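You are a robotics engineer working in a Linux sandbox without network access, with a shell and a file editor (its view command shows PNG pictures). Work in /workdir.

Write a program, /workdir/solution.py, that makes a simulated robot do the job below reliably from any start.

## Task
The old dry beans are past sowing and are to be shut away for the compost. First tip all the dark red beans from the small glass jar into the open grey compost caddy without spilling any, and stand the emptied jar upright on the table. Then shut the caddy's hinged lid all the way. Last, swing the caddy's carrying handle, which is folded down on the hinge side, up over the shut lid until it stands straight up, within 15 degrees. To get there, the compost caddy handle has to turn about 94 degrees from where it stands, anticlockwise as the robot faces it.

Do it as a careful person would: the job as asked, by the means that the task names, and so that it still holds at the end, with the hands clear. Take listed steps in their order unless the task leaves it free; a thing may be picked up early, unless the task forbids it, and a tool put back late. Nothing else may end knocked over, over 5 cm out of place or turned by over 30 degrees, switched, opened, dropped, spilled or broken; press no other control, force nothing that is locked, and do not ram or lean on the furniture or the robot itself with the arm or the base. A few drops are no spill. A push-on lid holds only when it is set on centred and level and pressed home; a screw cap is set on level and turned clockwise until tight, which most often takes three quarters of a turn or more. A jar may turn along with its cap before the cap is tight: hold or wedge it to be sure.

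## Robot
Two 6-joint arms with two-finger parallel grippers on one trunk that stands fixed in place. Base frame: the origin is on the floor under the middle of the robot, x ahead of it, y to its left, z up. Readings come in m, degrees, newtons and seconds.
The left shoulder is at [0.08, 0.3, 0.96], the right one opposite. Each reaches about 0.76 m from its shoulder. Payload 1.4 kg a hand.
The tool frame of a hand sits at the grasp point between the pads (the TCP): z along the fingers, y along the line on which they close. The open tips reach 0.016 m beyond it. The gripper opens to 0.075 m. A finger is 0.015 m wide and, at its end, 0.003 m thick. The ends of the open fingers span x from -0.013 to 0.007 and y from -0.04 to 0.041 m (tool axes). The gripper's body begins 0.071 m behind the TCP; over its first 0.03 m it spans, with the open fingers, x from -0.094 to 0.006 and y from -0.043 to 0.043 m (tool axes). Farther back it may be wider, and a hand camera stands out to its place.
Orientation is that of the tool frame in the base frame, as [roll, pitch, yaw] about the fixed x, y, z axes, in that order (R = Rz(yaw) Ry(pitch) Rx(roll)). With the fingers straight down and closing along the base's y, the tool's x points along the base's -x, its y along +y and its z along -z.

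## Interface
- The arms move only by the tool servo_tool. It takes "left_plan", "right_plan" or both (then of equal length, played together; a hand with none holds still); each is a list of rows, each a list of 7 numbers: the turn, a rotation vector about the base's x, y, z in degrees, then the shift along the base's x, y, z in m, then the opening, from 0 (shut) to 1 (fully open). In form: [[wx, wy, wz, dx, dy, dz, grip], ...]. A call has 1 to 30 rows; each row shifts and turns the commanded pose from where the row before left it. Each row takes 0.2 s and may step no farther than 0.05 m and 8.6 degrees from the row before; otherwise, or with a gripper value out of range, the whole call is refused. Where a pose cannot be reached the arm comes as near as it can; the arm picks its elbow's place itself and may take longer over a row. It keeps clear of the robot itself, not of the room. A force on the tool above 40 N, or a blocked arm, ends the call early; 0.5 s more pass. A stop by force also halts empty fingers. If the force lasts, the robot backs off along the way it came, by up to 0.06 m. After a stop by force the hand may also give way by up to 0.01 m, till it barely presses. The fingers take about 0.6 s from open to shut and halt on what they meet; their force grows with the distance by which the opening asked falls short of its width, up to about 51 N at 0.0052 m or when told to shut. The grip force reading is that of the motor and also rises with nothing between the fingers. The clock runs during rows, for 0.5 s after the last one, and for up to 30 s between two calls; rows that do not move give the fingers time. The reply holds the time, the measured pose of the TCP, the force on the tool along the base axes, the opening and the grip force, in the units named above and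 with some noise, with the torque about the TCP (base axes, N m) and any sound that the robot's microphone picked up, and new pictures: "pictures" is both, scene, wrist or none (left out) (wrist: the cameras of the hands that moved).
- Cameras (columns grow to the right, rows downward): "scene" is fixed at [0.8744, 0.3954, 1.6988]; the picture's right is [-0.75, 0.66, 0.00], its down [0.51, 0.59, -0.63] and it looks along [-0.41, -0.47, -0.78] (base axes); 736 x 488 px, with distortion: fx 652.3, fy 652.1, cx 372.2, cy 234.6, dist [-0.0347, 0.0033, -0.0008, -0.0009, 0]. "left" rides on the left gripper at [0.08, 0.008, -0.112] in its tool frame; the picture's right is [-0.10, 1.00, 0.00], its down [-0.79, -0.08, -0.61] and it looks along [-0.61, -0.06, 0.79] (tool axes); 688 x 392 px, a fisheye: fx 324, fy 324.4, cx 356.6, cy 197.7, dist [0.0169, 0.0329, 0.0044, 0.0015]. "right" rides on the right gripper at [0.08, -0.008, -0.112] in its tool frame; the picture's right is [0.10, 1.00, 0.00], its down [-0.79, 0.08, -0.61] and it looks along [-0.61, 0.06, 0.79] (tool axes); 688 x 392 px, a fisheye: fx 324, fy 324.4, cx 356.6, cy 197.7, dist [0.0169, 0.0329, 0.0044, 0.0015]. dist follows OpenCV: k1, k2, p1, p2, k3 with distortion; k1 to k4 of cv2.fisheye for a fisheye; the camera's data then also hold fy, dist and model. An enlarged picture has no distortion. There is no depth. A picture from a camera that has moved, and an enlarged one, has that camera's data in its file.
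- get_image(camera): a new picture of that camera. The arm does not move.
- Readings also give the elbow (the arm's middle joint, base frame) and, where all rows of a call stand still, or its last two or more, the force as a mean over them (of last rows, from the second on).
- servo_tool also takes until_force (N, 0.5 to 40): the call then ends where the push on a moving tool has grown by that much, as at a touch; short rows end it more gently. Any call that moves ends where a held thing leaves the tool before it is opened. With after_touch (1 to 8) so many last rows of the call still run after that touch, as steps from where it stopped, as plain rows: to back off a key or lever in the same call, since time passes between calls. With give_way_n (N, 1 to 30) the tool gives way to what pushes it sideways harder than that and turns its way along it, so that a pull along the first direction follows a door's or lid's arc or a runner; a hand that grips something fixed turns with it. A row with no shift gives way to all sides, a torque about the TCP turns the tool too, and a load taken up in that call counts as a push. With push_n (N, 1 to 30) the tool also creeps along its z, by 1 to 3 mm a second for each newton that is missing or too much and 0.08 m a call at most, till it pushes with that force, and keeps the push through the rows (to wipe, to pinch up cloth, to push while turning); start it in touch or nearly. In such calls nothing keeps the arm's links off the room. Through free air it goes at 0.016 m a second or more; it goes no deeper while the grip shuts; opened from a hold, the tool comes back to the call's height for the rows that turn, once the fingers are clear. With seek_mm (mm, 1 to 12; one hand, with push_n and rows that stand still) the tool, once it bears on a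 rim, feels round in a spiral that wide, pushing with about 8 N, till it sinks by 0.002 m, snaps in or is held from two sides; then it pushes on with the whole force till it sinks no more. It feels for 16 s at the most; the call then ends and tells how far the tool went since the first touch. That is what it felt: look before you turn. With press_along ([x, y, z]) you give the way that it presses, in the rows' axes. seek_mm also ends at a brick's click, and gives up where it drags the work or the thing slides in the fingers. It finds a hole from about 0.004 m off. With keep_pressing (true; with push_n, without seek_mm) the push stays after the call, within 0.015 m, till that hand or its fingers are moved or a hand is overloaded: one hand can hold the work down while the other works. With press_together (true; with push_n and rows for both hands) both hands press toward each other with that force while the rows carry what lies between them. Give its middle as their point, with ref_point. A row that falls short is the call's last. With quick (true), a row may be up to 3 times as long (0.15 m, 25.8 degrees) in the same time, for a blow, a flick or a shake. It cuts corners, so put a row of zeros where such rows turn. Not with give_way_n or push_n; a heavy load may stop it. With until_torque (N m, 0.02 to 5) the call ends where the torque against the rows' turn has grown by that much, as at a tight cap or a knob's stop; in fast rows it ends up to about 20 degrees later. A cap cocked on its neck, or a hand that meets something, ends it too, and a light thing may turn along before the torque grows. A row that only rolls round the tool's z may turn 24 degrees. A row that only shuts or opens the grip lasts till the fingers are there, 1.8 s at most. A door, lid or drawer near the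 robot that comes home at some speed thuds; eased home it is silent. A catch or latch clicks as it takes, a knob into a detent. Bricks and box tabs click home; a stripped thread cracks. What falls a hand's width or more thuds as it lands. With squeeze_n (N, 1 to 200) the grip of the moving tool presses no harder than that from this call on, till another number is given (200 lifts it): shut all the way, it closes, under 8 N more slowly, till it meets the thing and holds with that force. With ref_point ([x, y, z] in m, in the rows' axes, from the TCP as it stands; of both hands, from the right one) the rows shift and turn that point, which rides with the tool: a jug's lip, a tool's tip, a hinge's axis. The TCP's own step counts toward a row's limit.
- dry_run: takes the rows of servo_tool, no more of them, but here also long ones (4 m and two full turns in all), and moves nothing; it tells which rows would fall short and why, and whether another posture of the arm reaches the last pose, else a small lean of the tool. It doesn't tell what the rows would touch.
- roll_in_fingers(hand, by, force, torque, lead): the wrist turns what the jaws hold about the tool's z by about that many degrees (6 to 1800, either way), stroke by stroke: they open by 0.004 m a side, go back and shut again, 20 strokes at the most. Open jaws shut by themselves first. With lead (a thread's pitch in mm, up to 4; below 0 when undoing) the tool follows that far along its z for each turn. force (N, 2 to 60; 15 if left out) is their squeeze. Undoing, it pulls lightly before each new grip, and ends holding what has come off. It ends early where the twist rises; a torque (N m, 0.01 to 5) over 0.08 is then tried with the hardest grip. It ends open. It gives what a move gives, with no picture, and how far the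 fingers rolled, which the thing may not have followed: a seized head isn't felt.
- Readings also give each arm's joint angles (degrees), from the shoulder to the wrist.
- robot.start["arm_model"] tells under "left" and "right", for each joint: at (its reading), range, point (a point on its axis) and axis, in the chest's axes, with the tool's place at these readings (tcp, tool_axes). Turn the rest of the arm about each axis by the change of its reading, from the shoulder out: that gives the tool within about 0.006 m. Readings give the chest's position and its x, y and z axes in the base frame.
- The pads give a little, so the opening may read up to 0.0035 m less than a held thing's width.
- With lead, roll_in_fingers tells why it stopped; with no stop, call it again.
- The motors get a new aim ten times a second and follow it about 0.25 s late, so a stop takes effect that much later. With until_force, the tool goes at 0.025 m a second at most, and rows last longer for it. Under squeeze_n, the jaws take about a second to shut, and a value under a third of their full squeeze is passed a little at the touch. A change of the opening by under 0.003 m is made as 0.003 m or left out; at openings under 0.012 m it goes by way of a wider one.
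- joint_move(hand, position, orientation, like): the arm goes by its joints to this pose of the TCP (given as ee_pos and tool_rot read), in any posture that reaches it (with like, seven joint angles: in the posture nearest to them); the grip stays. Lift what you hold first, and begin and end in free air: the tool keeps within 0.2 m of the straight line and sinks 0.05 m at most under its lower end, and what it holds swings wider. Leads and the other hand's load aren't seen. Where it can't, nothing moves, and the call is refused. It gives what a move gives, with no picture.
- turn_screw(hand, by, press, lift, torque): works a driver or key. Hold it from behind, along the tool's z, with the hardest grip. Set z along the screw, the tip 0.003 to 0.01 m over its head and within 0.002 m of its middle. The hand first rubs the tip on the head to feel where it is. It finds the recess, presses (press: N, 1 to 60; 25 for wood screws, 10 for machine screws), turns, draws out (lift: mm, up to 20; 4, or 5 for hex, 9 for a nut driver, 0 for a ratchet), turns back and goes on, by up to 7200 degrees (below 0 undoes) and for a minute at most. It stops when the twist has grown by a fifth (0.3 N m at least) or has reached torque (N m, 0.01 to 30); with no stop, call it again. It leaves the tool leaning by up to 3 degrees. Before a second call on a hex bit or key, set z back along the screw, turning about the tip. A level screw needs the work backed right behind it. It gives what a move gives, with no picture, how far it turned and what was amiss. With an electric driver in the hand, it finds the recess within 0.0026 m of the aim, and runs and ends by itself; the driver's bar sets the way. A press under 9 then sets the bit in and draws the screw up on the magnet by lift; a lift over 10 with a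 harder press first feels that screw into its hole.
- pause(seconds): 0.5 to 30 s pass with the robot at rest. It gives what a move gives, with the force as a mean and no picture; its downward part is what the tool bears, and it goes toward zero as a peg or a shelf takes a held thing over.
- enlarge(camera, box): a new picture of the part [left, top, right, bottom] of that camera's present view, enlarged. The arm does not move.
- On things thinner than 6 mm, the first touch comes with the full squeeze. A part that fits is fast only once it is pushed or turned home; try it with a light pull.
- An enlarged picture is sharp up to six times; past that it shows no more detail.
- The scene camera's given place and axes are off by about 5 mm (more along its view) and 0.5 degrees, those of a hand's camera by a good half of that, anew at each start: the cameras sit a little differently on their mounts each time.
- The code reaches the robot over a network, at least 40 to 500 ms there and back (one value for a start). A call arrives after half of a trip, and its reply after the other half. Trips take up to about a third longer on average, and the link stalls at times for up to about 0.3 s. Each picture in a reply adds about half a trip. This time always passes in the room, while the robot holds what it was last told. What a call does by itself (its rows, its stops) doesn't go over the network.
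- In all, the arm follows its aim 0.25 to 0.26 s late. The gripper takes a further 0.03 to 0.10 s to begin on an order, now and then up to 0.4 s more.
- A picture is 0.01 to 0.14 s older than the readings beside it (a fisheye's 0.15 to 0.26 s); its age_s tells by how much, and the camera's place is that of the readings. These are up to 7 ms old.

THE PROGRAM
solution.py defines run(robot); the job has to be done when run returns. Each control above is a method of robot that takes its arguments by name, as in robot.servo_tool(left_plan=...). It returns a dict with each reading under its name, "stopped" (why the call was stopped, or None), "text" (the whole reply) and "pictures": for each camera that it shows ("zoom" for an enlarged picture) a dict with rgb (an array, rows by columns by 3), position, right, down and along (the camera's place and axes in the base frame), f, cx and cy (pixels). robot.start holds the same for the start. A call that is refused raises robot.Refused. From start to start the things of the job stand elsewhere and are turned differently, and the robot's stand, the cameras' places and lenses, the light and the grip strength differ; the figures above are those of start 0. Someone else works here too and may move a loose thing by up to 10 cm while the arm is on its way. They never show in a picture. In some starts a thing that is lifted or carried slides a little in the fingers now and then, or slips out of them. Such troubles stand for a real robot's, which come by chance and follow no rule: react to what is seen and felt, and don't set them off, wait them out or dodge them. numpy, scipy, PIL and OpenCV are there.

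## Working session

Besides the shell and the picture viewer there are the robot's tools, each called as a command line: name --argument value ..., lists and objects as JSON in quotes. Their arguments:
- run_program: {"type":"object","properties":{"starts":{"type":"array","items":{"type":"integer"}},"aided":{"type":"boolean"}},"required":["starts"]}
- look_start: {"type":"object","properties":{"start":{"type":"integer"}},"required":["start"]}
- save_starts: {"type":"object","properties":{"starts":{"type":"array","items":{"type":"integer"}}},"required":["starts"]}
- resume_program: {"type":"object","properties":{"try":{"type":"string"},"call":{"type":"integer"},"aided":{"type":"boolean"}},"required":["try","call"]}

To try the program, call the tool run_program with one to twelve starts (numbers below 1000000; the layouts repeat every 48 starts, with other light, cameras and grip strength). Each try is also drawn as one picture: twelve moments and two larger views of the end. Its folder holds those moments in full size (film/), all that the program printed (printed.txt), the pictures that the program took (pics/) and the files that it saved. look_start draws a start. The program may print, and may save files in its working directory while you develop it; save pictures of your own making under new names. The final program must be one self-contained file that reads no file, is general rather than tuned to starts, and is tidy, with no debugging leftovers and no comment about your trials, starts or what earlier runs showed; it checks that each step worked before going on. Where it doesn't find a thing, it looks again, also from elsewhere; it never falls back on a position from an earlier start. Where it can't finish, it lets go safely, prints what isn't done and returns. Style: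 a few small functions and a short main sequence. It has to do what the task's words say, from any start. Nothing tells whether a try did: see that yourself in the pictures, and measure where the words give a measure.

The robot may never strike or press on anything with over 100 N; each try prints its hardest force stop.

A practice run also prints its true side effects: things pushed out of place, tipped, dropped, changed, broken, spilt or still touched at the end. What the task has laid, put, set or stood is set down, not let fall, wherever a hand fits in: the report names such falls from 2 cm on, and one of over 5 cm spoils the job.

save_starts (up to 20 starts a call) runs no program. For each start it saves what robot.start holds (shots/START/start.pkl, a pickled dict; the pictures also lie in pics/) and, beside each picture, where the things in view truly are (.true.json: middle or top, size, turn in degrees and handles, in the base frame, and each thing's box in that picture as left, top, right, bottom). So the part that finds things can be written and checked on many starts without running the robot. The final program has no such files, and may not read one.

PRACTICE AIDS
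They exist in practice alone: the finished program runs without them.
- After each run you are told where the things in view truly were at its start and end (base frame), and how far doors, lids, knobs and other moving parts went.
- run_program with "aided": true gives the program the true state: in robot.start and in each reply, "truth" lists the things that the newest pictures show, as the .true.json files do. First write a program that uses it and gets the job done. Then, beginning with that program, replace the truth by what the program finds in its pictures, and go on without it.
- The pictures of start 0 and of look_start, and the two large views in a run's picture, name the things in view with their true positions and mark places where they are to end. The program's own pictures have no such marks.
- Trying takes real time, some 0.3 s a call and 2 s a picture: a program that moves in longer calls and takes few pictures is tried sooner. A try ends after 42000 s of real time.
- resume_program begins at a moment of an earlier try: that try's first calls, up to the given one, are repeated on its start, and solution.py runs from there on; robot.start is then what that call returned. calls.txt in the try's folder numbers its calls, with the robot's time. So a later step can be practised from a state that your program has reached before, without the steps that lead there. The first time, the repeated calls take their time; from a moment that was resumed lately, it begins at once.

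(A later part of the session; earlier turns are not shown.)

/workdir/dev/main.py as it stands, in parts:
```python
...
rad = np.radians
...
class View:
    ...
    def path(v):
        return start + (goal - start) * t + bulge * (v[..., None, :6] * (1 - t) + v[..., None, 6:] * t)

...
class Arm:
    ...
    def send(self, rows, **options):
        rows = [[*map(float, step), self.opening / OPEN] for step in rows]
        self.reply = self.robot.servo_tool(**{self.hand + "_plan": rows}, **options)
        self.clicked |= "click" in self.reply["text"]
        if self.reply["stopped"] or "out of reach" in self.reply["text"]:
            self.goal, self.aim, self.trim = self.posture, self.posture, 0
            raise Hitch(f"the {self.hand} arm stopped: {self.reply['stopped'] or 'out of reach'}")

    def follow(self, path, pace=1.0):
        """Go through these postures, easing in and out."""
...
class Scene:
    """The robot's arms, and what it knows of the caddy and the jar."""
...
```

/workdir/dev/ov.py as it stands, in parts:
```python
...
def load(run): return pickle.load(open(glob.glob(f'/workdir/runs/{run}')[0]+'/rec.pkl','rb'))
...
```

```bash
cd /workdir/dev; cat src/d_motion.py
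```

```text
from b_vision import *
from c_plan import *


# ---------------------------------------------------------------- moving

class Arm:
    """One arm. Its goal is the posture wanted; its aim lies off that by what the soft joints give."""

    def __init__(self, robot, hand):
        self.robot, self.hand, self.reply = robot, hand, robot.start
        self.goal = self.aim = self.posture
        self.trim, self.load, self.opening, self.jar, self.clicked = 0, 0.0, OPEN, None, False

    @property
    def pose(self):
        axes = Rotation.from_euler("xyz", self.reply[self.hand + "_tool_rot"], degrees=True).as_matrix()
        return frame(self.reply[self.hand + "_ee_pos"], axes)

    @property
    def posture(self):
        return posture(self.hand, self.pose)

    @property
    def width(self):
        return self.reply[self.hand + "_gripper_width"]

    @property
    def shape(self):
        return hand_balls(self.width, self.jar)

    def send(self, rows, **options):
        rows = [[*map(float, step), self.opening / OPEN] for step in rows]
        self.reply = self.robot.servo_tool(**{self.hand + "_plan": rows}, **options)
        self.clicked |= "click" in self.reply["text"]
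        if self.reply["stopped"] or "out of reach" in self.reply["text"]:
            self.goal, self.aim, self.trim = self.posture, self.posture, 0
            raise Hitch(f"the {self.hand} arm stopped: {self.reply['stopped'] or 'out of reach'}")

    def follow(self, path, pace=1.0):
        """Go through these postures, easing in and out."""
        self.goal, path = path[-1], resample([self.goal, *path], np.linspace(0, len(path), 4 * len(path) + 4))
        height = tool_at(self.hand, path[:, None] + 1e-4 * np.eye(7, 6))[..., 2, 3]
        sag = self.load * (height[:, :6] - height[:, 6:]) / 1e-4 / STIFFNESS
        aims = np.vstack([self.aim, np.clip(path + sag + self.trim, LOW, HIGH)])
        poses = tool_at(self.hand, aims)
        sizes = [max(np.linalg.norm(step[:3]) / 7, np.linalg.norm(step[3:]) / 0.04, 1e-6) for step in map(row, poses, poses[1:])]
        run = np.r_[0, np.cumsum(sizes)]
        t = np.linspace(0, 1, int(1.5 * run[-1] / pace) + 3)
        poses = tool_at(self.hand, resample(aims, np.interp(run[-1] * t * t * (3 - 2 * t), run, np.arange(len(run)))))
        rows = list(map(row, poses, poses[1:]))
        for part in np.array_split(rows, -(-len(rows) // 30)):
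            self.send(part)
        self.aim = aims[-1]

    def glide(self, pose, pace=0.4):
        """Go to a pose in a straight line."""
        start = tool_at(self.hand, self.goal)
        steps = np.outer(np.linspace(0.2, 1, 5), row(start, pose))
        axes = Rotation.from_rotvec(steps[:, :3], degrees=True).as_matrix() @ start[:3, :3]
        self.follow(posture(self.hand, frame(start[:3, 3] + steps[:, 3:], axes)), pace)

    def travel(self, goal, solids, pace=1.0):
        """Go to a posture round the solids."""
        self.trim = 0
        self.follow(plan_route(self.hand, self.goal, goal, self.shape, solids, self.jar), pace)

    def settle(self, within=0.003):
        """Trim the aim until friction and sag no longer keep the tool from its goal."""
        for gain in (0.8, 1.0, 1.2, 1.2, 1.2, 1.2):
            if apart(self.pose, tool_at(self.hand, self.goal)) < within:
                return
            self.trim = np.clip(self.trim + gain * (self.goal - self.posture), -0.06, 0.06)
            self.follow([self.goal])

    def grip(self, opening, squeeze=200):
        self.opening = opening
        self.send(np.zeros((3, 6)), squeeze_n=squeeze)

    def park(self, solids):
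        if np.abs(self.goal - PARK[self.hand]).max() < 0.01:
            return
        self.travel(PARK[self.hand], solids)
        pose = tool_at(self.hand, self.goal)
        angles = Rotation.from_matrix(pose[:3, :3]).as_euler("xyz", degrees=True)
        self.reply = self.robot.joint_move(hand=self.hand, position=pose[:3, 3].tolist(), orientation=angles.tolist())


class Scene:
    """The robot's arms, and what it knows of the caddy and the jar."""

    def __init__(self, robot):
        self.robot, self.arms = robot, [Arm(robot, hand) for hand in BASE]
        self.caddy = self.jar = self.hold = None
        self.lid, self.handle, self.full = LID_OPEN, HANDLE_DOWN, True
        self.correction, self.last_tilt = np.zeros(3), POUR_TO

    @property
    def carrier(self):
        return next((arm for arm in self.arms if arm.jar is not None), None)

    def solids(self, lid=True, handle=True, jar=True):
        solids = []
        if self.caddy is not None:
            solids += body_solids(self.caddy) + lid * lid_solids(self.caddy, self.lid) + handle * handle_solids(self.caddy, self.handle)
        if jar and self.jar is not None and not self.carrier:
            solids += jar_solids(self.jar)
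        return solids + TRUNK + [PLANTS]

    def view(self, camera="scene", picture=None):
        picture = picture or self.robot.get_image(camera=camera)["pictures"][camera]
        blockers = [arm_balls(arm.hand, arm.posture, arm.shape) for arm in self.arms]
        return View(picture, blockers, self.correction * (camera == "scene"))

    def close_up(self, view, centre, radius):
        u, v = view.project(centre)
        half = radius * view.pixels_per_metre(centre)
        rows, columns = view.light.shape
        box = np.clip([u - 1.5 * half, v - half, u + 1.5 * half, v + half], 0, [columns, rows] * 2)
        return self.view(picture=self.robot.enlarge(camera="scene", box=box.astype(int).tolist())["pictures"]["zoom"])

    def update(self, view):
        """Bring the caddy and the jar up to date from a view; say whether either has moved."""
        before = self.caddy, self.jar
        pose, score = (None, 0) if self.caddy is None else fit_caddy(view, self.caddy, self.lid, self.handle)
        if score < 0.45:
            pose, score = max((pose, score), spot_caddy(view, self.lid, self.handle), key=lambda one: one[1])
        if score > 0.38:
            self.caddy = pose
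        if self.full and not self.carrier:
            pose, score = spot_jar(view, self.solids(handle=False, jar=False))
            if score > 0.6:
                self.jar = pose
        return [old is not None and apart(old, new) > 0.015 for old, new in zip(before, (self.caddy, self.jar))]

    def park(self):
        for arm in self.arms:
            arm.park(self.solids())

    def look_round(self, found):
        """Look from the scene camera, then through each hand from several sides, until found() holds."""
        self.park()
        self.update(self.view())
        for bearing in rad([10, -25, 40]):
            for lookout in rad([[0, 0, 80, 70, 0, 0], [0, 5, 80, 85, 0, 0]]):
                for arm, inward in zip(self.arms[::-1], (1, -1)):
                    if found():
                        return
                    goal = lookout + inward * bearing * np.eye(6)[0]
                    if gaps(arm.hand, goal, arm.shape, self.solids()).min() > 0.04:
                        arm.travel(goal, self.solids())
                        caddy = self.caddy
                        self.update(self.view(arm.hand))
                        self.caddy = self.caddy if caddy is None else caddy
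                        arm.park(self.solids())
        if not found():
            raise Hitch("no camera shows the caddy and the jar")


# ---------------------------------------------------------------- the steps

def cheapest(scene, plan):
    """The arm for which plan(hand) costs least, and that plan."""
    arm, (poses, cost) = min(((arm, plan(arm.hand)) for arm in scene.arms), key=lambda pair: pair[1][1])
    for other in scene.arms:
        if other is not arm:
            other.park(scene.solids())
    return arm, poses


def sight_jar(scene, arm, guess, slack):
    """The jar's pose as the hand's own camera sees it."""
    view, solids = scene.view(arm.hand), scene.solids(handle=False, jar=False)
    pose, score = fit_jar(view, guess, solids, [slack, slack, 0.02], [0.06, 0.06, 0])
    if score < 0.55:
        raise Hitch("the jar isn't where the hand expects it")
    return frame(place(pose, 0.06 * UP[None])[0] - 0.06 * UP)


def take_jar(scene):
    """Close a hand on the jar, steering by its camera; return the arm."""
    scene.jar = None
    scene.update(scene.view())
    if scene.jar is None or scene.caddy is None:
        scene.look_round(lambda: scene.jar is not None and scene.caddy is not None)
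    arm, hold = cheapest(scene, lambda hand: plan_grasp(hand, scene.jar, scene.solids(jar=False)))
    arm.grip(OPEN)
    hover = shift(z=0.07) @ backed(scene.jar @ hold, 0.15) @ turn(Y, rad(25))
    arm.travel(posture(arm.hand, hover), scene.solids())
    if any(scene.update(scene.view())):
        raise Hitch("the jar or the caddy has moved")
    seen = scene.jar
    jar = sight_jar(scene, arm, seen, 0.04)
    arm.glide(backed(standing(*jar[:2, 3]) @ hold, 0.1), pace=0.7)
    try:
        for back, slack in ((0.09, 0.03), (0.045, 0.015), (0, 0.008)):
            arm.glide(backed(jar @ hold, back))
            arm.settle()
            jar = sight_jar(scene, arm, jar, slack)
        arm.glide(jar @ hold)
        arm.settle()
        arm.grip(0)
        if not 0.055 < arm.width < 0.071:
            raise Hitch("the fingers have missed the jar")
        jar = sight_jar(scene, arm, jar, 0.008)
    except Hitch:
        let_go(scene, arm)
        raise
    offset = 0.75 * (jar - seen)[:3, 3] * [1, 1, 0]
    scene.correction, scene.caddy = scene.correction + offset, frame(offset) @ scene.caddy
    arm.jar = inverse(arm.pose) @ jar
    arm.jar[1, 3] = 0
    scene.jar = arm.pose @ arm.jar
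    return arm


def let_go(scene, arm):
    arm.jar, arm.load = None, 0.0
    arm.grip(OPEN)
    arm.glide(backed(tool_at(arm.hand, arm.goal), 0.09))
    arm.glide(shift(z=0.05) @ backed(tool_at(arm.hand, arm.goal), 0.02))


def lower_jar(scene, arm):
    """Lower the jar onto its place until the table bears it, and let go."""
    down = scene.jar @ inverse(arm.jar)
    arm.glide(shift(z=0.02) @ down)
    arm.settle()
    arm.load = 0.0
    arm.glide(shift(z=-0.004) @ down, pace=0.1)
    for _ in range(4):
        height = arm.pose[2, 3]
        if height < down[2, 3] + 0.001:
            break
        arm.glide(shift(z=-0.005) @ tool_at(arm.hand, arm.goal), pace=0.1)
    arm.goal, arm.trim = arm.posture, 0
    arm.follow([arm.goal])
    let_go(scene, arm)


def pick_up(scene):
    arm = take_jar(scene)
    grasp = arm.pose
    depth = dot((grasp - scene.jar)[:3, 3], unit(grasp[:3, 2] * [1, 1, 0]))
    arm.load = 2.2
    arm.glide(shift(z=0.015) @ backed(grasp, 0.005), pace=0.2)
    if depth < -0.005 or grasp[2, 3] - scene.jar[2, 3] > 0.07:
        scene.jar = frame(0.045 * unit((BASE[arm.hand] - grasp[:3, 3]) * [1, 1, 0])) @ scene.jar
        lower_jar(scene, arm)
        return pick_up(scene)
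    arm.glide(shift(z=0.05) @ backed(grasp, 0.02))
    arm.settle(0.006)
    return arm


def beans_left(scene, arm):
    view = scene.view(arm.hand)
    return view.mean(view.red, arm.pose @ arm.jar, BEANS) > 0.1


def tip_beans(scene):
    arm = scene.carrier or pick_up(scene)
    scene.view(arm.hand)
    poses, _ = plan_pour(arm.hand, scene.caddy, arm.jar, scene.solids(), scene.last_tilt)
    path = posture(arm.hand, poses)
    arm.travel(path[0], scene.solids(), pace=0.7)
    arm.settle(0.006)
    scene.view(arm.hand)
    if scene.update(scene.view())[0]:
        raise Hitch("the caddy has moved")
    arm.follow(path[1:5], pace=0.4)
    arm.settle(0.005)
    arm.follow(path[5:11], pace=0.25)
    arm.settle(0.006)
    scene.view(arm.hand)
    arm.follow(path[11:], pace=0.15)
    arm.load = 1.2
    arm.settle(0.005)
    arm.send(np.zeros((8, 6)))
    scene.view(arm.hand)
    arm.follow(path[::-1], pace=0.6)
    if beans_left(scene, arm):
        scene.last_tilt += rad(5)
        raise Hitch("there are beans left in the jar")
    scene.full = False


def stand_jar(scene):
    arm = scene.carrier
    above = shift(z=0.05) @ backed(scene.jar @ inverse(arm.jar), 0.02)
    arm.travel(posture(arm.hand, above), scene.solids(), pace=0.7)
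    scene.view(arm.hand)
    lower_jar(scene, arm)
    scene.view(arm.hand)
    scene.park()


def shut_lid(scene):
    scene.update(scene.view())
    arm, poses = cheapest(scene, lambda hand: plan_lid(hand, scene.caddy, scene.solids(lid=False) + [TABLE_TOP]))
    path = posture(arm.hand, poses)
    arm.grip(0)
    arm.travel(path[0], scene.solids())
    if scene.update(scene.view())[0]:
        raise Hitch("the caddy has moved")
    arm.clicked = False
    arm.follow(path[1:], pace=0.5)
    scene.lid = 0
    for force in (3, 6, 10, 15, 21, 28, 34):
        if not arm.clicked:
            arm.load = -force
            arm.follow([arm.goal], pace=0.3)
    arm.load = 0.0
    arm.glide(shift(z=0.03) @ poses[-1] @ shift(z=-0.02))
    if not arm.clicked:
        raise Hitch("the lid's catch hasn't clicked")


def measure_handle(scene):
    view = scene.view()
    scene.update(view)
    view = scene.close_up(view, scene.caddy[:3, 3] + 0.18 * UP, 0.2)
    caddy, _ = fit_caddy(view, scene.caddy, scene.lid, None)
    scene.handle, score = handle_angle(view, caddy, scene.lid)
    return scene.handle


def sight_handle(scene, arm, caddy, grasp):
    view = scene.view(arm.hand)
    pose, score = fit(view, caddy, lambda at: caddy_dashes(view, at, scene.lid, scene.handle, 0.005), [0.02] * 3, [0.06] * 3)
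    return frame((pose @ grasp - caddy @ grasp)[:3, 3]) @ caddy if score > 0.35 else caddy


def raise_handle(scene):
    scene.park()
    angle = measure_handle(scene)
    arm, swing = cheapest(scene, lambda hand: plan_swing(hand, scene.caddy, angle, scene.solids(handle=False) + [TABLE_TOP]))
    caddy = scene.caddy
    arm.grip(0.045)
    arm.travel(posture(arm.hand, caddy @ swing[0] @ shift(z=-0.06)), scene.solids())
    if scene.update(scene.view())[0]:
        raise Hitch("the caddy has moved")
    try:
        for back in (0.06, 0.03):
            arm.glide(caddy @ swing[0] @ shift(z=-back))
            arm.settle()
            caddy = sight_handle(scene, arm, caddy, swing[0])
        arm.glide(caddy @ swing[0])
        arm.settle()
        arm.grip(0, squeeze=10)
        if not 0.003 < arm.width < 0.025:
            raise Hitch("the fingers have missed the handle")
        arm.follow(posture(arm.hand, caddy @ swing[1:]), pace=0.4)
        scene.handle = 0
        for _ in range(3):
            arm.settle(0.005)
            if abs(measure_handle(scene)) < rad(3):
                break
            back = handle_frame(caddy, -scene.handle) @ inverse(handle_frame(caddy, 0))
            arm.glide(back @ tool_at(arm.hand, arm.goal), pace=0.3)
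    finally:
        arm.grip(0.045)
        arm.glide(tool_at(arm.hand, arm.goal) @ shift(z=-0.06))
    scene.park()
    if abs(measure_handle(scene)) > rad(9):
        raise Hitch("the handle doesn't stand straight up")


def find_things(scene):
    scene.update(scene.view(picture=scene.robot.start["pictures"]["scene"]))
    scene.park()


def persist(step, scene, tries=5):
    for _ in range(tries):
        try:
            step(scene)
            return True
        except Hitch as hitch:
            print(f"{step.__name__}: {hitch}")
            for arm in scene.arms:
                if arm.jar is not None and arm.width < 0.05:
                    let_go(scene, arm)
    return False


def run(robot):
    scene = Scene(robot)
    for step in (find_things, tip_beans, stand_jar, shut_lid, raise_handle):
        if not persist(step, scene):
            print("Not done:", step.__name__)
            return
```

```bash
cd /workdir/dev; cat wrap.py build.py cl.py ov.py m.py; cat e5.py e3.py e8.py; cat ../solution.py; ls; ls ..
```

```text
"""Logging harness round main.py (development only)."""
import sys,pickle,time,traceback,functools,numpy as np
sys.path.insert(0,'/workdir/dev')
import main as M
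OUT=sys.stdout
M.print=lambda *a:(print(' '.join(map(str,a))[:110]),log('PRINT',*a))
np.set_printoptions(precision=3,suppress=True,linewidth=200)
LOG=open('log.txt','w'); REC=[]; S={}; CALLS=[]; LIMIT=330
class Enough(BaseException): pass
def log(*a): print('%5.1f'%S.get('t',0),*a,file=LOG,flush=True)
def truth(name):
    return S.get('truth',{}).get(name)
class Spy:
    def __init__(s,r): s.r=r; s.start=r.start; s.Refused=r.Refused; s.note(r.start,'start'); s.n=0
    def note(s,o,what):
        S['t']=o.get('time_s',S.get('t',0))
        for t in o.get('truth') or []: S.setdefault('truth',{})[t['name']]=t
        ex=[l for l in o['text'].split('\n') if l and not l.startswith(('time_s','left_','right_','chest')) and 'allow a turn' not in l and 'stops so far' not in l] if what in('servo_tool','joint_move') else []
        if ex: log('   !',S.get('n'),[e[:230] for e in ex if 'picture' not in e and 'truth' not in e])
    def __getattr__(s,k):
        def f(**kw):
            o=getattr(s.r,k)(**kw); s.n+=1; S['n']=s.n; s.note(o,k); CALLS.append(dict(n=s.n,kind=k,step=S.get('step'),kw=kw,o={a:b for a,b in o.items() if a not in('pictures','arm_model')},truth=dict(S.get('truth',{}))))
            if s.n>=LIMIT: raise Enough()
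            return o
        return f
def hook(owner,name,after):
    f=getattr(owner,name)
    @functools.wraps(f)
    def g(*a,**k):
        t=time.time(); o=f(*a,**k); after(o,time.time()-t,*a,**k); return o
    setattr(owner,name,g)
def tj():
    t=truth('jar of bean seeds'); return None if t is None else np.array(t['centre'])
def tc():
    c,l=truth('compost caddy'),truth('compost caddy lid')
    if c is None: return None
    d=np.array(l['pivot'][:2])-c['centre'][:2]; return M.standing(*c['centre'][:2],np.arctan2(d[1],d[0]))
def mm(v): return (np.asarray(v)*1000).round().astype(int)
def ej(p): return mm(p[:3,3]+.043*p[:3,2]-tj()) if tj() is not None and p is not None else None
def ec(p):
    if tc() is None or p is None: return None
    r=M.row(tc(),p); return np.r_[mm(r[3:]),round(r[2])]
def now(n): t=truth(n); return t and t['now']
def on_view(v,dt,scene,camera='scene',picture=None):
    a=[a for a in scene.arms if a.hand==camera]; c=scene.carrier
    REC.append(dict(n=S.get('n',0),step=S.get('step'),camera=camera,picture=v.picture,blockers=v.blockers,correction=scene.correction,truth=dict(S.get('truth',{})),caddy=scene.caddy,jar=scene.jar,lid=scene.lid,handle=scene.handle,pose=a[0].pose if a else None,held=c and c.pose@c.jar,fits=[]))
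    if c: log('   held jar err',ej(c.pose@c.jar),'tilt %.0f'%np.degrees(M.tilt_of(c.pose@c.jar)),(truth('jar of bean seeds') or {}).get('tilt'),'w',c.width)
def install():
    hook(M.Scene,'view',on_view)
    hook(M.Scene,'update',lambda o,dt,s,v:log('update',[int(x) for x in o],'caddy',ec(s.caddy),'jar',None if s.carrier else ej(s.jar),'scores',[round(float(f[2]),2) for f in REC[-1]['fits']]))
    hook(M,'fit',lambda o,dt,v,p,*a,**k:REC[-1]['fits'].append((p,o[0],o[1])))
    hook(M,'sight_jar',lambda o,dt,s,a,g,sl:log('sight_jar',S['n'],'moved',mm((o-g)[:3,3]),'err',ej(o),'inhand',mm(M.place(M.inverse(a.pose),(o[:3,3]+[0,0,.06])[None])[0]),'%.2f'%REC[-1]['fits'][-1][2]))
    hook(M,'sight_handle',lambda o,dt,s,a,c,g:log('sight_handle',S['n'],'moved',mm((o-c)[:3,3]),'err',ec(o),'%.2f'%REC[-1]['fits'][-1][2]))
    hook(M,'handle_angle',lambda o,dt,*a:log('handle %.1f'%np.degrees(o[0]),'%.2f'%o[1],'true',now('compost caddy handle'),'lid',now('compost caddy lid')))
    hook(M,'beans_left',lambda o,dt,*a:log('beans_left',o))
    for n in ('plan_grasp','plan_lid','plan_swing'): hook(M,n,lambda o,dt,h,*a,n=n:log(n,h,'%.1f'%o[1]))
    def pp(o,dt,h,c,j,so,t):
        u=(o[0]@j)[:,2,:3]; log('plan_pour %.1f'%o[1],'side',np.degrees(np.arctan2(-u[:,1],-u[:,0]))[::4].round(),'gap',mm(M.gaps(h,M.posture(h,o[0]),M.hand_balls(.066,j),so).min()))
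    hook(M,'plan_pour',pp)
    hook(M,'plan_route',lambda o,dt,h,a,b,sh,so,j=None:log('route',h,'gap',mm(M.gaps(h,o,sh,so).min()),'table',mm(M.gaps(h,o,sh,[M.TABLE_TOP]).min()),'%.1fs'%dt))
    f=M.Arm.settle
    def settle(a,*x,**k):
        n=S['n']; e=mm((a.pose-M.tool_at(a.hand,a.goal))[:3,3]); f(a,*x,**k); log('   settle',e,'->',mm((a.pose-M.tool_at(a.hand,a.goal))[:3,3]),S['n']-n,np.degrees(a.trim+np.zeros(6)).round(1))
    M.Arm.settle=settle
    hook(M.Arm,'grip',lambda o,dt,a,w,**k:log('grip',a.hand,w,'->',a.width))
    for n in ('find_things','tip_beans','stand_jar','shut_lid','raise_handle','lower_jar','let_go'):
        def mk(f,n=n):
            @functools.wraps(f)
            def g(*a,**k):
                log('==',n,'call',S.get('n',0))
                if n not in('lower_jar','let_go'): S['step']=n
                try: return f(*a,**k)
                except M.Hitch as e: log('HITCH',n,e); raise
            return g
        setattr(M,n,mk(getattr(M,n)))
def run(robot):
    install(); t=time.time()
    try: M.run(Spy(robot))
    except Enough: print('CUT')
    except Exception: log(traceback.format_exc()); print('CRASH',traceback.format_exc()[-300:])
    log('end real %.0f'%(time.time()-t)); pickle.dump(REC,open('rec.pkl','wb')); pickle.dump(CALLS,open('calls.pkl','wb'))
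import re
out=''
for f in ('a_base','b_vision','c_plan','d_motion'):
    s=open(f'/workdir/dev/src/{f}.py').read()
    out+=re.sub(r'from [abc]_\w+ import \*\n','',s)
open('/workdir/dev/main.py','w').write(out)
import sys,pickle,glob; sys.path.insert(0,'/workdir/dev')
from main import *
np.set_printoptions(precision=0,suppress=True,linewidth=200)
C=pickle.load(open(glob.glob(f'/workdir/runs/{sys.argv[1]}')[0]+'/calls.pkl','rb'))
for c in C[int(sys.argv[2])-1:int(sys.argv[3])]:
    o=c['o']; h=c['kw'].get('hand') or ('left' if 'left_plan' in c['kw'] else 'right' if 'right_plan' in c['kw'] else None)
    if not h: continue
    rows=np.array(c['kw'].get(h+'_plan',np.zeros((1,7))))
    print(c['n'],h[0],len(rows),'d',rows[:,3:6].sum(0)*1e3,rows[:,:3].sum(0),'p',np.array(o[h+'_ee_pos'])*1e3,'F',np.array(o[h+'_contact_force']),'q',np.array(o[h+'_joint angles'])[[0,1,3,4,5,6]],'w%.0f'%(o[h+'_gripper_width']*1e3),(o['stopped'] or '')[15:60],'click'*('click' in o['text']),'OOR'*('out of reach' in o['text']))
import sys,pickle,glob; sys.path.insert(0,'/workdir/dev')
from main import *
from mont import mont
np.set_printoptions(precision=1,suppress=True,linewidth=200)
def load(run): return pickle.load(open(glob.glob(f'/workdir/runs/{run}')[0]+'/rec.pkl','rb'))
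def mk(r): return View(r['picture'],r['blockers'],r['correction']*(r['camera']=='scene'))
def tcad(r):
    c,l=r['truth']['compost caddy'],r['truth']['compost caddy lid']; d=np.array(l['pivot'][:2])-c['centre'][:2]; return standing(*c['centre'][:2],np.arctan2(d[1],d[0]))
def draw(v,sets,k=1.0,edges=True,text=''):
    im=v.picture['rgb'][:,:,::-1].copy()
    if edges: im[v.edges.min(2)==0]=(0,170,0)
    im=cv2.resize(im,None,fx=k,fy=k,interpolation=cv2.INTER_CUBIC)
    for (pose,d),col in zip(sets,[(0,0,255),(255,80,0),(0,255,255)]):
        for u,w in zip(*v.project(place(pose,d[:,0]))): cv2.circle(im,(int((u+.5)*k),int((w+.5)*k)),1,col,-1)
    cv2.putText(im,text,(5,22),0,.7,(0,255,255),2); return im
if __name__=='__main__':
    ims=[]
    for run in sys.argv[1:]:
      for r in load(run):
        if r['step']=='raise_handle' and r['camera']!='scene' and r['fits']:
            v=mk(r); g,f,sc=r['fits'][0]; t=tcad(r)
            ims.append(draw(v,[(f,caddy_dashes(v,f,0,r['handle'],.005)),(t,caddy_dashes(v,t,0,rad(r['truth']['compost caddy handle']['now']),.01))],.95,text='%s %d %.2f'%(run,r['n'],sc)))
    cv2.imwrite('v.png',mont(ims[:12],3))
import sys,cv2
from mont import mont
# usage: m.py out cols scale x0,y0,x1,y1|- files...
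out,cols,sc,box=sys.argv[1:5]
ims=[cv2.imread(f) for f in sys.argv[5:]]
if box!='-':
    x0,y0,x1,y1=map(int,box.split(',')); ims=[i[y0:y1,x0:x1] for i in ims]
cv2.imwrite(out,mont(ims,int(cols),float(sc)))
import sys,pickle,time; sys.path.insert(0,'/workdir/dev/src')
from c_plan import *
np.set_printoptions(precision=0,suppress=True,linewidth=170)
L=pickle.load(open('/workdir/dev/layouts.pkl','rb'))
deg=np.degrees
def report(s,hand='right',T=121):
    t=time.time(); c=standing(*L[s]['caddy']); R=TRUNK+[PLANTS]
    W=R+body_solids(c)+lid_solids(c,LID_OPEN)+handle_solids(c,HANDLE_DOWN)
    jar=inverse(shift(0,0,.06)@turn(Y,rad(24))@LEVEL); P,k=plan_pour(hand,c,jar,W,rad(T)); q,sl=solve(hand,P); J=P@jar; u=J[:,2,:3]
    down=unit(-u*[1,1,0]); lip=(J@shift(*(JAR_R*down[:,:2].T),JAR_H))[:,:3,3]; hd=np.arctan2(J[:,1,2],J[:,0,2]); room=landing_room(c,lip,hd,tilt_of(J))
    return '%2d %5.1f side%4.0f%4.0f%4.0f%4.0f%4.0f z%4.0f%4.0f%4.0f%4.0f%4.0f room%3.0f gap%3.0f sl%3.0f jm%3.0f swing%4.0f %.1fs'%(s,k,*deg(np.arctan2(-u[:,1],-u[:,0]))[::4],*(lip[::4,2]-TABLE-RIM)*1e3,room[4:].min()*1e3,gaps(hand,q,hand_balls(.066,jar),W).min()*1e3,sl.min()*1e3,deg(np.minimum(q-LOW,HIGH-q).min()),deg(np.abs(np.diff(q,axis=0)).sum(0).max()),time.time()-t)
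if __name__=='__main__':
  for s in range(int(sys.argv[1]),48,2): print(report(s),flush=True)
import sys,pickle,time; sys.path.insert(0,'/workdir/dev/src')
from c_plan import *
np.set_printoptions(precision=3,suppress=True,linewidth=170)
L=pickle.load(open('/workdir/dev/layouts.pkl','rb'))
deg=np.degrees
for s in range(int(sys.argv[1]),48,2):
    t=time.time(); c=standing(*L[s]['caddy']); j=standing(*L[s]['jar']); R=TRUNK+[PLANTS]
    W=R+body_solids(c)+lid_solids(c,LID_OPEN)+handle_solids(c,HANDLE_DOWN)
    h,k=plan_grasp('right',j,W); yaw=np.arctan2(h[1,2],h[0,2]); h0=turn(UP,-yaw)@h
    o='%2d G%4.1f p%2.0f h%2.0f d%3.0f'%(s,k,deg(-np.arcsin(h[2,2])),h0[2,3]*1e3,h0[0,3]*1e3)
    jar=inverse(shift(0,0,.063)@turn(Y,rad(24))@LEVEL); P,k=plan_pour('right',c,jar,W,rad(122)); q=posture('right',P); u=(P@jar)[:,2,:3]
    o+=' | P%4.1f s%4.0f%4.0f%4.0f g%3.0f'%(k,*deg(np.arctan2(-u[:,1],-u[:,0]))[[0,7,14]],gaps('right',q,hand_balls(.066,jar),W).min()*1e3)
    W=R+[TABLE_TOP]+body_solids(c)+jar_solids(j)
    o+=' | L %4.1f %4.1f'%tuple(plan_lid(h,c,W+handle_solids(c,HANDLE_DOWN))[1] for h in BASE)
    S={h:plan_swing(h,c,HANDLE_DOWN,W+lid_solids(c,0)) for h in BASE}; b=min(S,key=lambda h:S[h][1]); P=S[b][0]
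    o+=' | H %5.1f %5.1f y%4.0f g%3.0f'%(S['left'][1],S['right'][1],P[0,1,3]*1e3,gaps(b,posture(b,c@P),hand_balls(.012),W+lid_solids(c,0)).min()*1e3)
    print(o,'%.0fs'%(time.time()-t),flush=True)
import sys,pickle,time; sys.path.insert(0,'/workdir/dev/src')
from c_plan import *
np.set_printoptions(precision=0,suppress=True,linewidth=170)
L=pickle.load(open('/workdir/dev/layouts.pkl','rb')); deg=np.degrees
p,h=float(sys.argv[1]),float(sys.argv[2])
for s in map(int,sys.argv[3:]):
    c=standing(*L[s]['caddy']); W=body_solids(c)+lid_solids(c,LID_OPEN)+handle_solids(c,HANDLE_DOWN)+TRUNK+[PLANTS]
    jar=inverse(shift(0,0,h)@turn(Y,rad(p))@LEVEL); P,k=plan_pour('right',c,jar,W,POUR_TO); q,sl=solve('right',P); J=P@jar; u=J[:,2,:3]
    down=unit(-u*[1,1,0]); lip=(J@shift(*(JAR_R*down[:,:2].T),JAR_H))[:,:3,3]; hd=np.arctan2(J[:,1,2],J[:,0,2]); room=landing_room(c,lip,hd,tilt_of(J))
    cen,r=arm_balls('right',q,hand_balls(.066,jar)); d=distance(cen,W[1])-r; print(s,'%.1f'%k)
    for i in range(0,17,2): print('  %3.0f side%4.0f'%(deg(tilt_of(J[i])),deg(np.arctan2(-u[i,1],-u[i,0]))),(place(inverse(c),lip[i:i+1])[0]-[0,0,RIM])*1e3,deg(q[i]),'sl%3.0f'%(sl[i]*1e3),gaps('right',q[i],hand_balls(.066,jar),W)[:3]*1e3,'ball',d[i].argmin(),'room%3.0f'%(room[i]*1e3))
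import sys; sys.path.insert(0,'/workdir/dev')
import wrap; wrap.LIMIT=37
from wrap import run
__pycache__
a.txt
b.txt
build.py
cl.py
core.py
e1.py
e2.py
e3.py
e4.py
e5.py
e6.py
e7.py
e8.py
e9.py
f1.py
kin.py
layouts.pkl
lib.py
m.py
m0.png
m1.png
main.py
mont.py
motion.py
ov.py
src
t2.py
t3.py
t4.py
t5.py
t6.py
t7.py
t8.py
tab.py
v.png
v1.py
v2.png
v2.py
v3.py
v4.py
wrap.py
x1.py
dev
pics
runs
shots
solution.py
start0
```

```bash
cd /workdir; ls runs | tail -20; python - <<'E'
import pickle,numpy as np
L=pickle.load(open('dev/layouts.pkl','rb'))
for s in range(48):
    c=L[s]['caddy'];j=L[s]['jar']
    print(s,'c %.3f %.3f %4.0f'%(c[0],c[1],np.degrees(c[2])),'j %.3f %.3f'%tuple(j[:2]),'r %.3f'%np.hypot(j[0]-.06,j[1]+.3),'rl %.3f'%np.hypot(j[0]-.06,j[1]-.3))
E
```

```text
011_start41
012_start41
013_start26
013_start41
014_start26
014_start41
015_start35
016_start0
016_start15
016_start8
017_start35
018_start0
019_start0
020_start0
020_start1
020_start12
020_start22
020_start25
020_start30
021_start22
0 c 0.521 0.096  -88 j 0.759 -0.207 r 0.705 rl 0.864
1 c 0.618 0.129  -77 j 0.732 -0.159 r 0.687 rl 0.814
2 c 0.587 0.121  -48 j 0.767 -0.062 r 0.746 rl 0.794
3 c 0.629 0.084  243 j 0.687 -0.183 r 0.638 rl 0.791
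4 c 0.506 0.100  263 j 0.800 -0.129 r 0.760 rl 0.855
5 c 0.458 0.184  125 j 0.665 -0.083 r 0.643 rl 0.716
6 c 0.497 0.105  149 j 0.791 -0.144 r 0.747 rl 0.855
7 c 0.574 0.006  -65 j 0.648 -0.176 r 0.601 rl 0.757
8 c 0.554 0.038  259 j 0.604 -0.233 r 0.548 rl 0.762
9 c 0.540 0.037  140 j 0.770 -0.131 r 0.730 rl 0.831
10 c 0.570 0.050  -38 j 0.804 -0.183 r 0.753 rl 0.887
11 c 0.579 0.181  -73 j 0.750 0.001 r 0.753 rl 0.752
12 c 0.481 0.035  -45 j 0.576 -0.137 r 0.541 rl 0.676
13 c 0.562 0.171  251 j 0.432 -0.300 r 0.372 rl 0.706
14 c 0.630 0.081  -50 j 0.683 -0.103 r 0.653 rl 0.742
15 c 0.533 0.165   35 j 0.617 -0.208 r 0.565 rl 0.754
16 c 0.506 0.011  118 j 0.694 -0.133 r 0.656 rl 0.768
17 c 0.500 -0.019  109 j 0.655 -0.235 r 0.599 rl 0.800
18 c 0.508 0.083   49 j 0.715 0.002 r 0.721 rl 0.720
19 c 0.604 0.084  196 j 0.607 -0.199 r 0.556 rl 0.740
20 c 0.600 0.068   92 j 0.796 -0.093 r 0.765 rl 0.834
21 c 0.512 0.052  -22 j 0.745 -0.105 r 0.712 rl 0.796
22 c 0.493 0.147  -21 j 0.820 -0.293 r 0.760 rl 0.964
23 c 0.533 -0.003  119 j 0.724 -0.266 r 0.665 rl 0.872
24 c 0.474 0.100   59 j 0.769 -0.033 r 0.758 rl 0.783
25 c 0.402 0.169   76 j 0.605 -0.033 r 0.607 rl 0.639
26 c 0.613 0.094  157 j 0.597 -0.179 r 0.550 rl 0.720
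27 c 0.617 0.137  159 j 0.704 -0.107 r 0.672 rl 0.762
28 c 0.488 -0.020  -17 j 0.664 -0.152 r 0.622 rl 0.754
29 c 0.579 0.087   37 j 0.769 -0.043 r 0.754 rl 0.788
30 c 0.586 0.103  225 j 0.691 -0.211 r 0.637 rl 0.812
31 c 0.440 0.059  -23 j 0.708 -0.094 r 0.680 rl 0.758
32 c 0.612 0.125  135 j 0.657 -0.105 r 0.628 rl 0.721
33 c 0.437 0.164  -58 j 0.771 -0.177 r 0.722 rl 0.856
34 c 0.483 -0.003  -57 j 0.804 -0.152 r 0.759 rl 0.871
35 c 0.550 0.071  116 j 0.666 -0.191 r 0.616 rl 0.780
36 c 0.548 0.114   94 j 0.641 -0.282 r 0.581 rl 0.822
37 c 0.571 -0.107  145 j 0.769 -0.287 r 0.709 rl 0.920
38 c 0.534 -0.008   87 j 0.645 -0.194 r 0.595 rl 0.766
39 c 0.648 0.093   62 j 0.764 -0.212 r 0.709 rl 0.870
40 c 0.414 -0.238   97 j 0.282 -0.659 r 0.422 rl 0.984
41 c 0.504 0.074   78 j 0.492 -0.242 r 0.436 rl 0.693
42 c 0.489 0.024  256 j 0.595 -0.155 r 0.554 rl 0.702
43 c 0.653 0.040  156 j 0.742 -0.209 r 0.688 rl 0.851
44 c 0.608 0.051  155 j 0.634 -0.151 r 0.593 rl 0.730
45 c 0.609 0.027  169 j 0.603 -0.203 r 0.552 rl 0.740
46 c 0.559 -0.016  138 j 0.743 -0.107 r 0.710 rl 0.795
47 c 0.510 0.174  254 j 0.496 -0.244 r 0.440 rl 0.697
```

```bash
cd /workdir/dev; ls ../runs/ | grep _22 ; python cl.py '020*22*' 1 60 | cut -c1-190
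```

```text
Traceback (most recent call last):
  File "/workdir/dev/cl.py", line 4, in <module>
    C=pickle.load(open(glob.glob(f'/workdir/runs/{sys.argv[1]}')[0]+'/calls.pkl','rb'))
                  ~~~~^^^^^^^^^^^^^^^^^^^^^^^^^^^^^^^^^^^^^^^^^^^^^^^^^^^^^^^^^^^^^^^^
FileNotFoundError: [Errno 2] No such file or directory: '/workdir/runs/020_start22/calls.pkl'
```

```bash
cd /workdir/dev; python cl.py '021*22*' 1 60 | cut -c1-190; cat ../runs/021_start22/log.txt | cut -c1-250 | head -70
```

```text
1 l 23 d [-80. 165. 283.] [ 19. -79.  48.] p [ 227.  467. 1168.] F [ 2. -1.  4.] q [-45. -60. 130.  26.  89.   0.] w75   
2 l 1 d [0. 0. 0.] [0. 0. 0.] p [ 227.  467. 1168.] F [ 1. -2.  3.] q [-45. -60. 130.  26.  89.   0.] w75   
3 r 22 d [-172. -167.  283.] [-33. -75. -46.] p [ 226. -467. 1169.] F [-1. -1.  3.] q [-45. -60. 129.  26.  90.   0.] w75   
4 r 1 d [0. 0. 0.] [0. 0. 0.] p [ 227. -466. 1168.] F [-1. -1.  2.] q [-44. -60. 130.  26.  90.   0.] w75   
6 r 3 d [0. 0. 0.] [0. 0. 0.] p [ 227. -466. 1168.] F [-1. -0.  3.] q [-44. -60. 130.  26.  90.   0.] w75   
7 r 24 d [ 430.  168. -252.] [14. 34. 45.] p [ 658. -301.  920.] F [-8. -0. -0.] q [-0. 44. 68. 21. 90.  0.] w75   
10 r 9 d [ 64.  -1. -80.] [  0. -25.  -0.] p [ 721. -301.  841.] F [-3. -0.  1.] q [ -0.  57.  82. -30.  90.   0.] w75   
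11 r 3 d [10.  0. 18.] [ 0. -0.  0.] p [ 731. -301.  858.] F [-7.  0. -1.] q [ -0.  56.  79. -27.  90.   0.] w75   
12 r 2 d [ 1.  0. -3.] [-0.  0.  0.] p [ 730. -300.  856.] F [-6. -0.  2.] q [ -0.  57.  79. -27.  90.   0.] w75   
14 r 5 d [39.  2. -7.] [-0.  0.  0.] p [ 772. -300.  854.] F [-9. -0.  1.] q [  0.  67.  59. -18.  90.   0.] w75   
15 r 2 d [-1.  1. -5.] [-0.  0. -0.] p [ 771. -298.  847.] F [-11.  -1.   3.] q [  0.  67.  59. -18.  90.  -0.] w75   
17 r 5 d [ 37.   2. -11.] [-0. -0.  0.] p [ 812. -294.  850.] F [-12.   0.   4.] q [ 0. 85. 24. -2. 90.  0.] w75   
18 r 2 d [ -3.  -2. -12.] [ 0.  2. -0.] p [ 815. -296.  858.] F [-27.  -1.   9.] q [ 0. 85. 22. -2. 90.  0.] w75   
19 r 2 d [ -4.  -1. -13.] [0. 2. 0.] p [ 800. -296.  801.] F [-0. -1. -3.] q [ 0. 88. 26. -1. 90.  0.] w75   
20 r 2 d [ 0. -1. -0.] [ 0. -0. -0.] p [ 807. -296.  830.] F [-0.  0. -0.] q [ 0. 85. 26. -3. 90.  0.] w75   
21 r 2 d [0. 0. 0.] [ 0. -0. -0.] p [ 806. -297.  827.] F [14.  0. -4.] q [ 0. 85. 26. -3. 90.  0.] w75   
22 r 2 d [-0.  0. -0.] [-0.  0.  0.] p [ 805. -297.  824.] F [ 7.  0. -2.] q [ 0. 86. 27. -3. 90.  0.] w75   
23 r 2 d [-0.  0. -0.] [-0.  0.  0.] p [ 805. -296.  824.] F [-4.  1. -1.] q [ 0. 85. 27. -3. 90.  0.] w75   
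25 r 2 d [-0. -0. -1.] [ 0. -0. -0.] p [ 807. -296.  832.] F [-4.  0.  1.] q [ 0. 85. 26. -3. 90.  0.] w75   
26 r 2 d [ 0. -1. -0.] [-0.  0.  0.] p [ 808. -297.  839.] F [-14.  -0.   2.] q [ 0. 85. 26. -3. 90.  0.] w75   
27 r 2 d [-0. -0. -0.] [-0.  0. -0.] p [ 808. -297.  837.] F [-16.   1.   2.] q [ 0. 85. 26. -3. 90.  0.] w75   
28 r 3 d [0. 0. 0.] [0. 0. 0.] p [ 809. -296.  838.] F [-4.  0.  1.] q [ 0. 85. 25. -3. 90. -0.] w66   
30 r 12 d [ 9.  1. 54.] [-0. -6.  0.] p [ 806. -295.  824.] F [15.  1. -3.] q [ 0. 86. 26. -3. 90. -0.] w66 5 (right hand): the force on the tool passed   
32 r 27 d [-85. 191. 418.] [ 24. -24.  10.] p [ 811. -290.  852.] F [-1.  0. -1.] q [ 1. 84. 25. -2. 90.  0.] w66 9 (right hand): the force on the tool passed   
34 r 26 d [-97. 189. 394.] [ 27. -21.   8.] p [ 802. -276.  835.] F [13. -0. -2.] q [ 2. 84. 27.  0. 90.  2.] w66 11 (right hand): the force on the tool passed  
36 r 26 d [-98. 171. 410.] [ 27. -22.   3.] p [ 796. -261.  858.] F [-6.  1. -1.] q [ 3. 81. 25.  6. 91.  5.] w66 12 (right hand): the force on the tool passed  
  0.0 == find_things call 0
  0.0 update [0, 0] caddy [  4 -11   0   1] jar [-3 -6  0] scores [0.48, 0.47, 0.47, 0.26, 0.28, 0.2, 0.94]
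  0.0 route left gap 35 table 129 0.5s
  8.8 route right gap 83 table 129 0.5s
 15.3 == tip_beans call 4
 15.3 update [0, 0] caddy [  5 -12   0   1] jar [-3 -6  0] scores [0.46, 0.98]
 15.3 plan_grasp left 13955.9
 15.3 plan_grasp right 6.5
 17.8 grip right 0.075 -> 0.0749
 17.8 route right gap 83 table 164 0.5s
 23.8 update [0, 0] caddy [  5 -12   0   1] jar [-2 -7  0] scores [0.45, 0.98]
 23.8 sight_jar 9 moved [13  0 20] err [10 -7 20] inhand [-45   1 195] 0.76
 29.9    settle [-1  0  4] -> [-1  0  2] 1 [ 0.   0.5 -0.4  0.2  0.  -0.1]
 29.9 sight_jar 13 moved [-5  2  2] err [ 5 -6 23] inhand [  2   2 101] 0.83
 33.2    settle [ 1 -1  6] -> [-1  0  0] 1 [ 0.1  1.  -0.6  0.4 -0.1 -0.1]
 33.2 sight_jar 16 moved [ 3  2 -2] err [ 8 -3 21] inhand [ 6  2 63] 0.76
 43.1    settle [ 3  3 13] -> [ -4   0 -13] 6 [-0.2  3.4 -3.4  3.4  0.   0.2]
 43.1 sight_jar 24 moved [ 5  0 -1] err [13 -4 20] inhand [-5  0 28] 0.85
 47.0    settle [-3  1 -4] -> [-2  0  1] 2 [-0.3  3.4 -3.4  3.4  0.1  0.1]
 48.5 grip right 0 -> 0.0658
 48.5 sight_jar 29 moved [ 3 -4  0] err [16 -5 20] inhand [ 9 -5 32] 0.96
 50.7    ! 30 ['stopped in row 5 (right hand): the force on the tool passed its limit at 40 N (the readings are from after the stop); the commanded pose is now the measured one']
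 50.7 HITCH tip_beans the right arm stopped: stopped in row 5 (right hand): the force on the tool passed its limit at 40 N (the readings are from after the stop); the commanded pose is now the measured one
 50.7 PRINT tip_beans: the right arm stopped: stopped in row 5 (right hand): the force on the tool passed its limit at 40 N (the readings are from after the stop); the commanded pose is now the measured one
 50.7 == tip_beans call 30
 50.7    held jar err [9 1 5] tilt 1 0 w 0.0658
 50.7 plan_pour 0.5 side [-44. -38. -33. -32. -31.] gap 39
 50.7 route right gap 43 table -16 0.4s
 57.7    ! 32 ['stopped in row 9 (right hand): the force on the tool passed its limit at 40 N (the readings are from after the stop); the commanded pose is now the measured one']
 57.7 HITCH tip_beans the right arm stopped: stopped in row 9 (right hand): the force on the tool passed its limit at 40 N (the readings are from after the stop); the commanded pose is now the measured one
 57.7 PRINT tip_beans: the right arm stopped: stopped in row 9 (right hand): the force on the tool passed its limit at 40 N (the readings are from after the stop); the commanded pose is now the measured one
 57.7 == tip_beans call 32
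 57.7    held jar err [20  4 34] tilt 1 1 w 0.0658
 57.7 plan_pour 0.5 side [-44. -38. -33. -32. -32.] gap 39
 57.7 route right gap 44 table 13 0.4s
 65.4    ! 34 ['stopped in row 11 (right hand): the force on the tool passed its limit at 40 N (the readings are from after the stop); the commanded pose is now the measured one']
 65.4 HITCH tip_beans the right arm stopped: stopped in row 11 (right hand): the force on the tool passed its limit at 40 N (the readings are from after the stop); the commanded pose is now the measured one
 65.4 PRINT tip_beans: the right arm stopped: stopped in row 11 (right hand): the force on the tool passed its limit at 40 N (the readings are from after the stop); the commanded pose is now the measured one
 65.4 == tip_beans call 34
 65.4    held jar err [12  3 14] tilt 4 3 w 0.0658
 65.4 plan_pour 0.5 side [-45. -37. -32. -32. -31.] gap 39
 65.4 route right gap 44 table -6 2.2s
 75.1    ! 36 ['stopped in row 12 (right hand): the force on the tool passed its limit at 40 N (the readings are from after the stop); the commanded pose is now the measured one']
 75.1 HITCH tip_beans the right arm stopped: stopped in row 12 (right hand): the force on the tool passed its limit at 40 N (the readings are from after the stop); the commanded pose is now the measured one
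 75.1 PRINT tip_beans: the right arm stopped: stopped in row 12 (right hand): the force on the tool passed its limit at 40 N (the readings are from after the stop); the commanded pose is now the measured one
 75.1 == tip_beans call 36
 75.1 end real 101
```

```bash
cd /workdir/dev; python - <<'E'
import pickle
s=pickle.load(open('/workdir/shots/22/start.pkl','rb'))
for j in s['arm_model']['right']['joints'] if isinstance(s['arm_model']['right'],dict) and 'joints' in s['arm_model']['right'] else [s['arm_model']['right']]: print(j)
E
cat > x2.py <<'E'
import sys; sys.path.insert(0,'/workdir/dev')
from main import *
np.set_printoptions(precision=1,suppress=True,linewidth=200)
def run(robot):
    sc=Scene(robot); a=sc.arms[1]
    L=open('log.txt','w')
    def show(t):
        o=a.reply; print(t,np.array(o['right_ee_pos'])*1e3,np.array(o['right_joint angles'])[[1,3,4]],'aim',np.degrees(a.aim[1:4]),np.array(o['right_contact_force']),(o['stopped'] or '')[:60],'%.1f'%o['time_s'],file=L,flush=True)
    def q(e): return rad([-15,97-e/2-6,e,105-(97-e/2-6)-e,0,0])
    a.follow([q(60)],1.0); show('go')
    for e in (45,40,36,33,30,27,24,21,24,27,30,33,36,40,45,30,45,27,45):
        try:
            a.follow([q(e)],0.2); show('e%d'%e)
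            for k in range(2):
                a.send(np.zeros((1,6))); show('   ')
        except Hitch as h: show('HITCH %d'%e)
E
cat > ../solution.py <<'E'
import sys; sys.path.insert(0,'/workdir/dev')
from x2 import run
E
```

```text
{'at': [0.14, 26.76, 0.0, 93.25, 59.5, 90.44, -0.2], 'range': [[-148.0, 173.0], [-88.0, 118.0], [0.0, 0.0], [2.0, 175.0], [-88.0, 88.0], [2.0, 178.0], [-118.0, 118.0]], 'point': [[0.06, -0.3, -0.0409], [0.08, -0.2999, 0.0], [0.08, -0.2999, 0.0], [0.1989, -0.2996, 0.2357], [0.441, -0.299, 0.1651], [0.4812, -0.299, 0.0915], [0.442, -0.2993, 0.0559]], 'axis': [[0.0, 0.0, 1.0], [-0.0025, 1.0, 0.0], [0.0, 0.0, 0.0], [-0.0025, 1.0, 0.0], [-0.0025, 1.0, 0.0], [-1.0, -0.0025, -0.0086], [0.0086, -0.0077, -0.9999]], 'slides': [False, False, False, False, False, False, False], 'tcp': [0.3991, -0.3006, -0.0755], 'tool_axes': [[-0.9999, -0.0059, -0.0085], [-0.0058, 1.0, -0.0078], [0.0086, -0.0077, -0.9999]]}
```

run_program --starts '[22]' --aided true

```text
start 22: the program ran to its end; ended at 65 s after 58 calls; force stops 0; side effects: none; picture: runs/022_start22/film.png
truly, at the start (base frame, m): jar of bean seeds middle [0.82, -0.293, 0.783], turned -1.0 degrees; compost caddy middle [0.493, 0.147, 0.834], turned -111.0 degrees; patio table top [0.718, 0.103, 0.74], turned -45.0 degrees; compost caddy lid middle [0.615, 0.101, 1.019], turned to 108.0 degrees (shut 0.0, open 108.0); compost caddy handle middle [0.581, 0.114, 0.893], turned to -94.0 degrees (shut -94.0, open 94.0); sponge middle [0.152, 0.385, 0.756]; watering can middle [0.332, 0.53, 0.846], turned 135.0 degrees; garden trowel middle [0.647, 0.358, 0.755], turned -37.0 degrees; leaf stalk middle [0.65, 0.54, 1.02], turned to -0.0 degrees (shut 0.0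, open 60.0); elephant ear bulb middle [0.443, 0.717, 0.789], turned 115.0 degrees
truly, at the end (base frame, m): jar of bean seeds middle [0.82, -0.293, 0.783], turned -1.0 degrees; compost caddy middle [0.493, 0.147, 0.834], turned -111.0 degrees; patio table top [0.718, 0.103, 0.74], turned -45.0 degrees; compost caddy lid middle [0.615, 0.101, 1.019], turned to 108.0 degrees (shut 0.0, open 108.0); compost caddy handle middle [0.581, 0.114, 0.893], turned to -94.0 degrees (shut -94.0, open 94.0); sponge middle [0.152, 0.385, 0.756]; watering can middle [0.332, 0.53, 0.846], turned 135.0 degrees; green mixing tub middle [0.997, -0.417, 0.776], turned -45.0 degrees; garden trowel middle [0.647, 0.358, 0.755], turned -37.0 degrees; soil scoop middle [0.955, -0.134, 0.761], turned -35.0 degrees; leaf stalk middle [0.65, 0.54, 1.02], turned to -0.0 degrees (shut 0.0, open 60.0); elephant ear bulb middle [0.443, 0.717, 0.789], turned 115.0 degrees
truly, parts that move: compost caddy lid turns from 0 (shut) to 108 (open) degrees: 108 at the start, 108 to 108 on the way, 108 at the end; compost caddy handle turns from -94 (shut) to 94 (open) degrees: -94 at the start, -94 to -94 on the way, -94 at the end; leaf stalk turns from 0 (shut) to 60 (open) degrees: -0 at the start, -0 to -0 on the way, -0 at the end
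```

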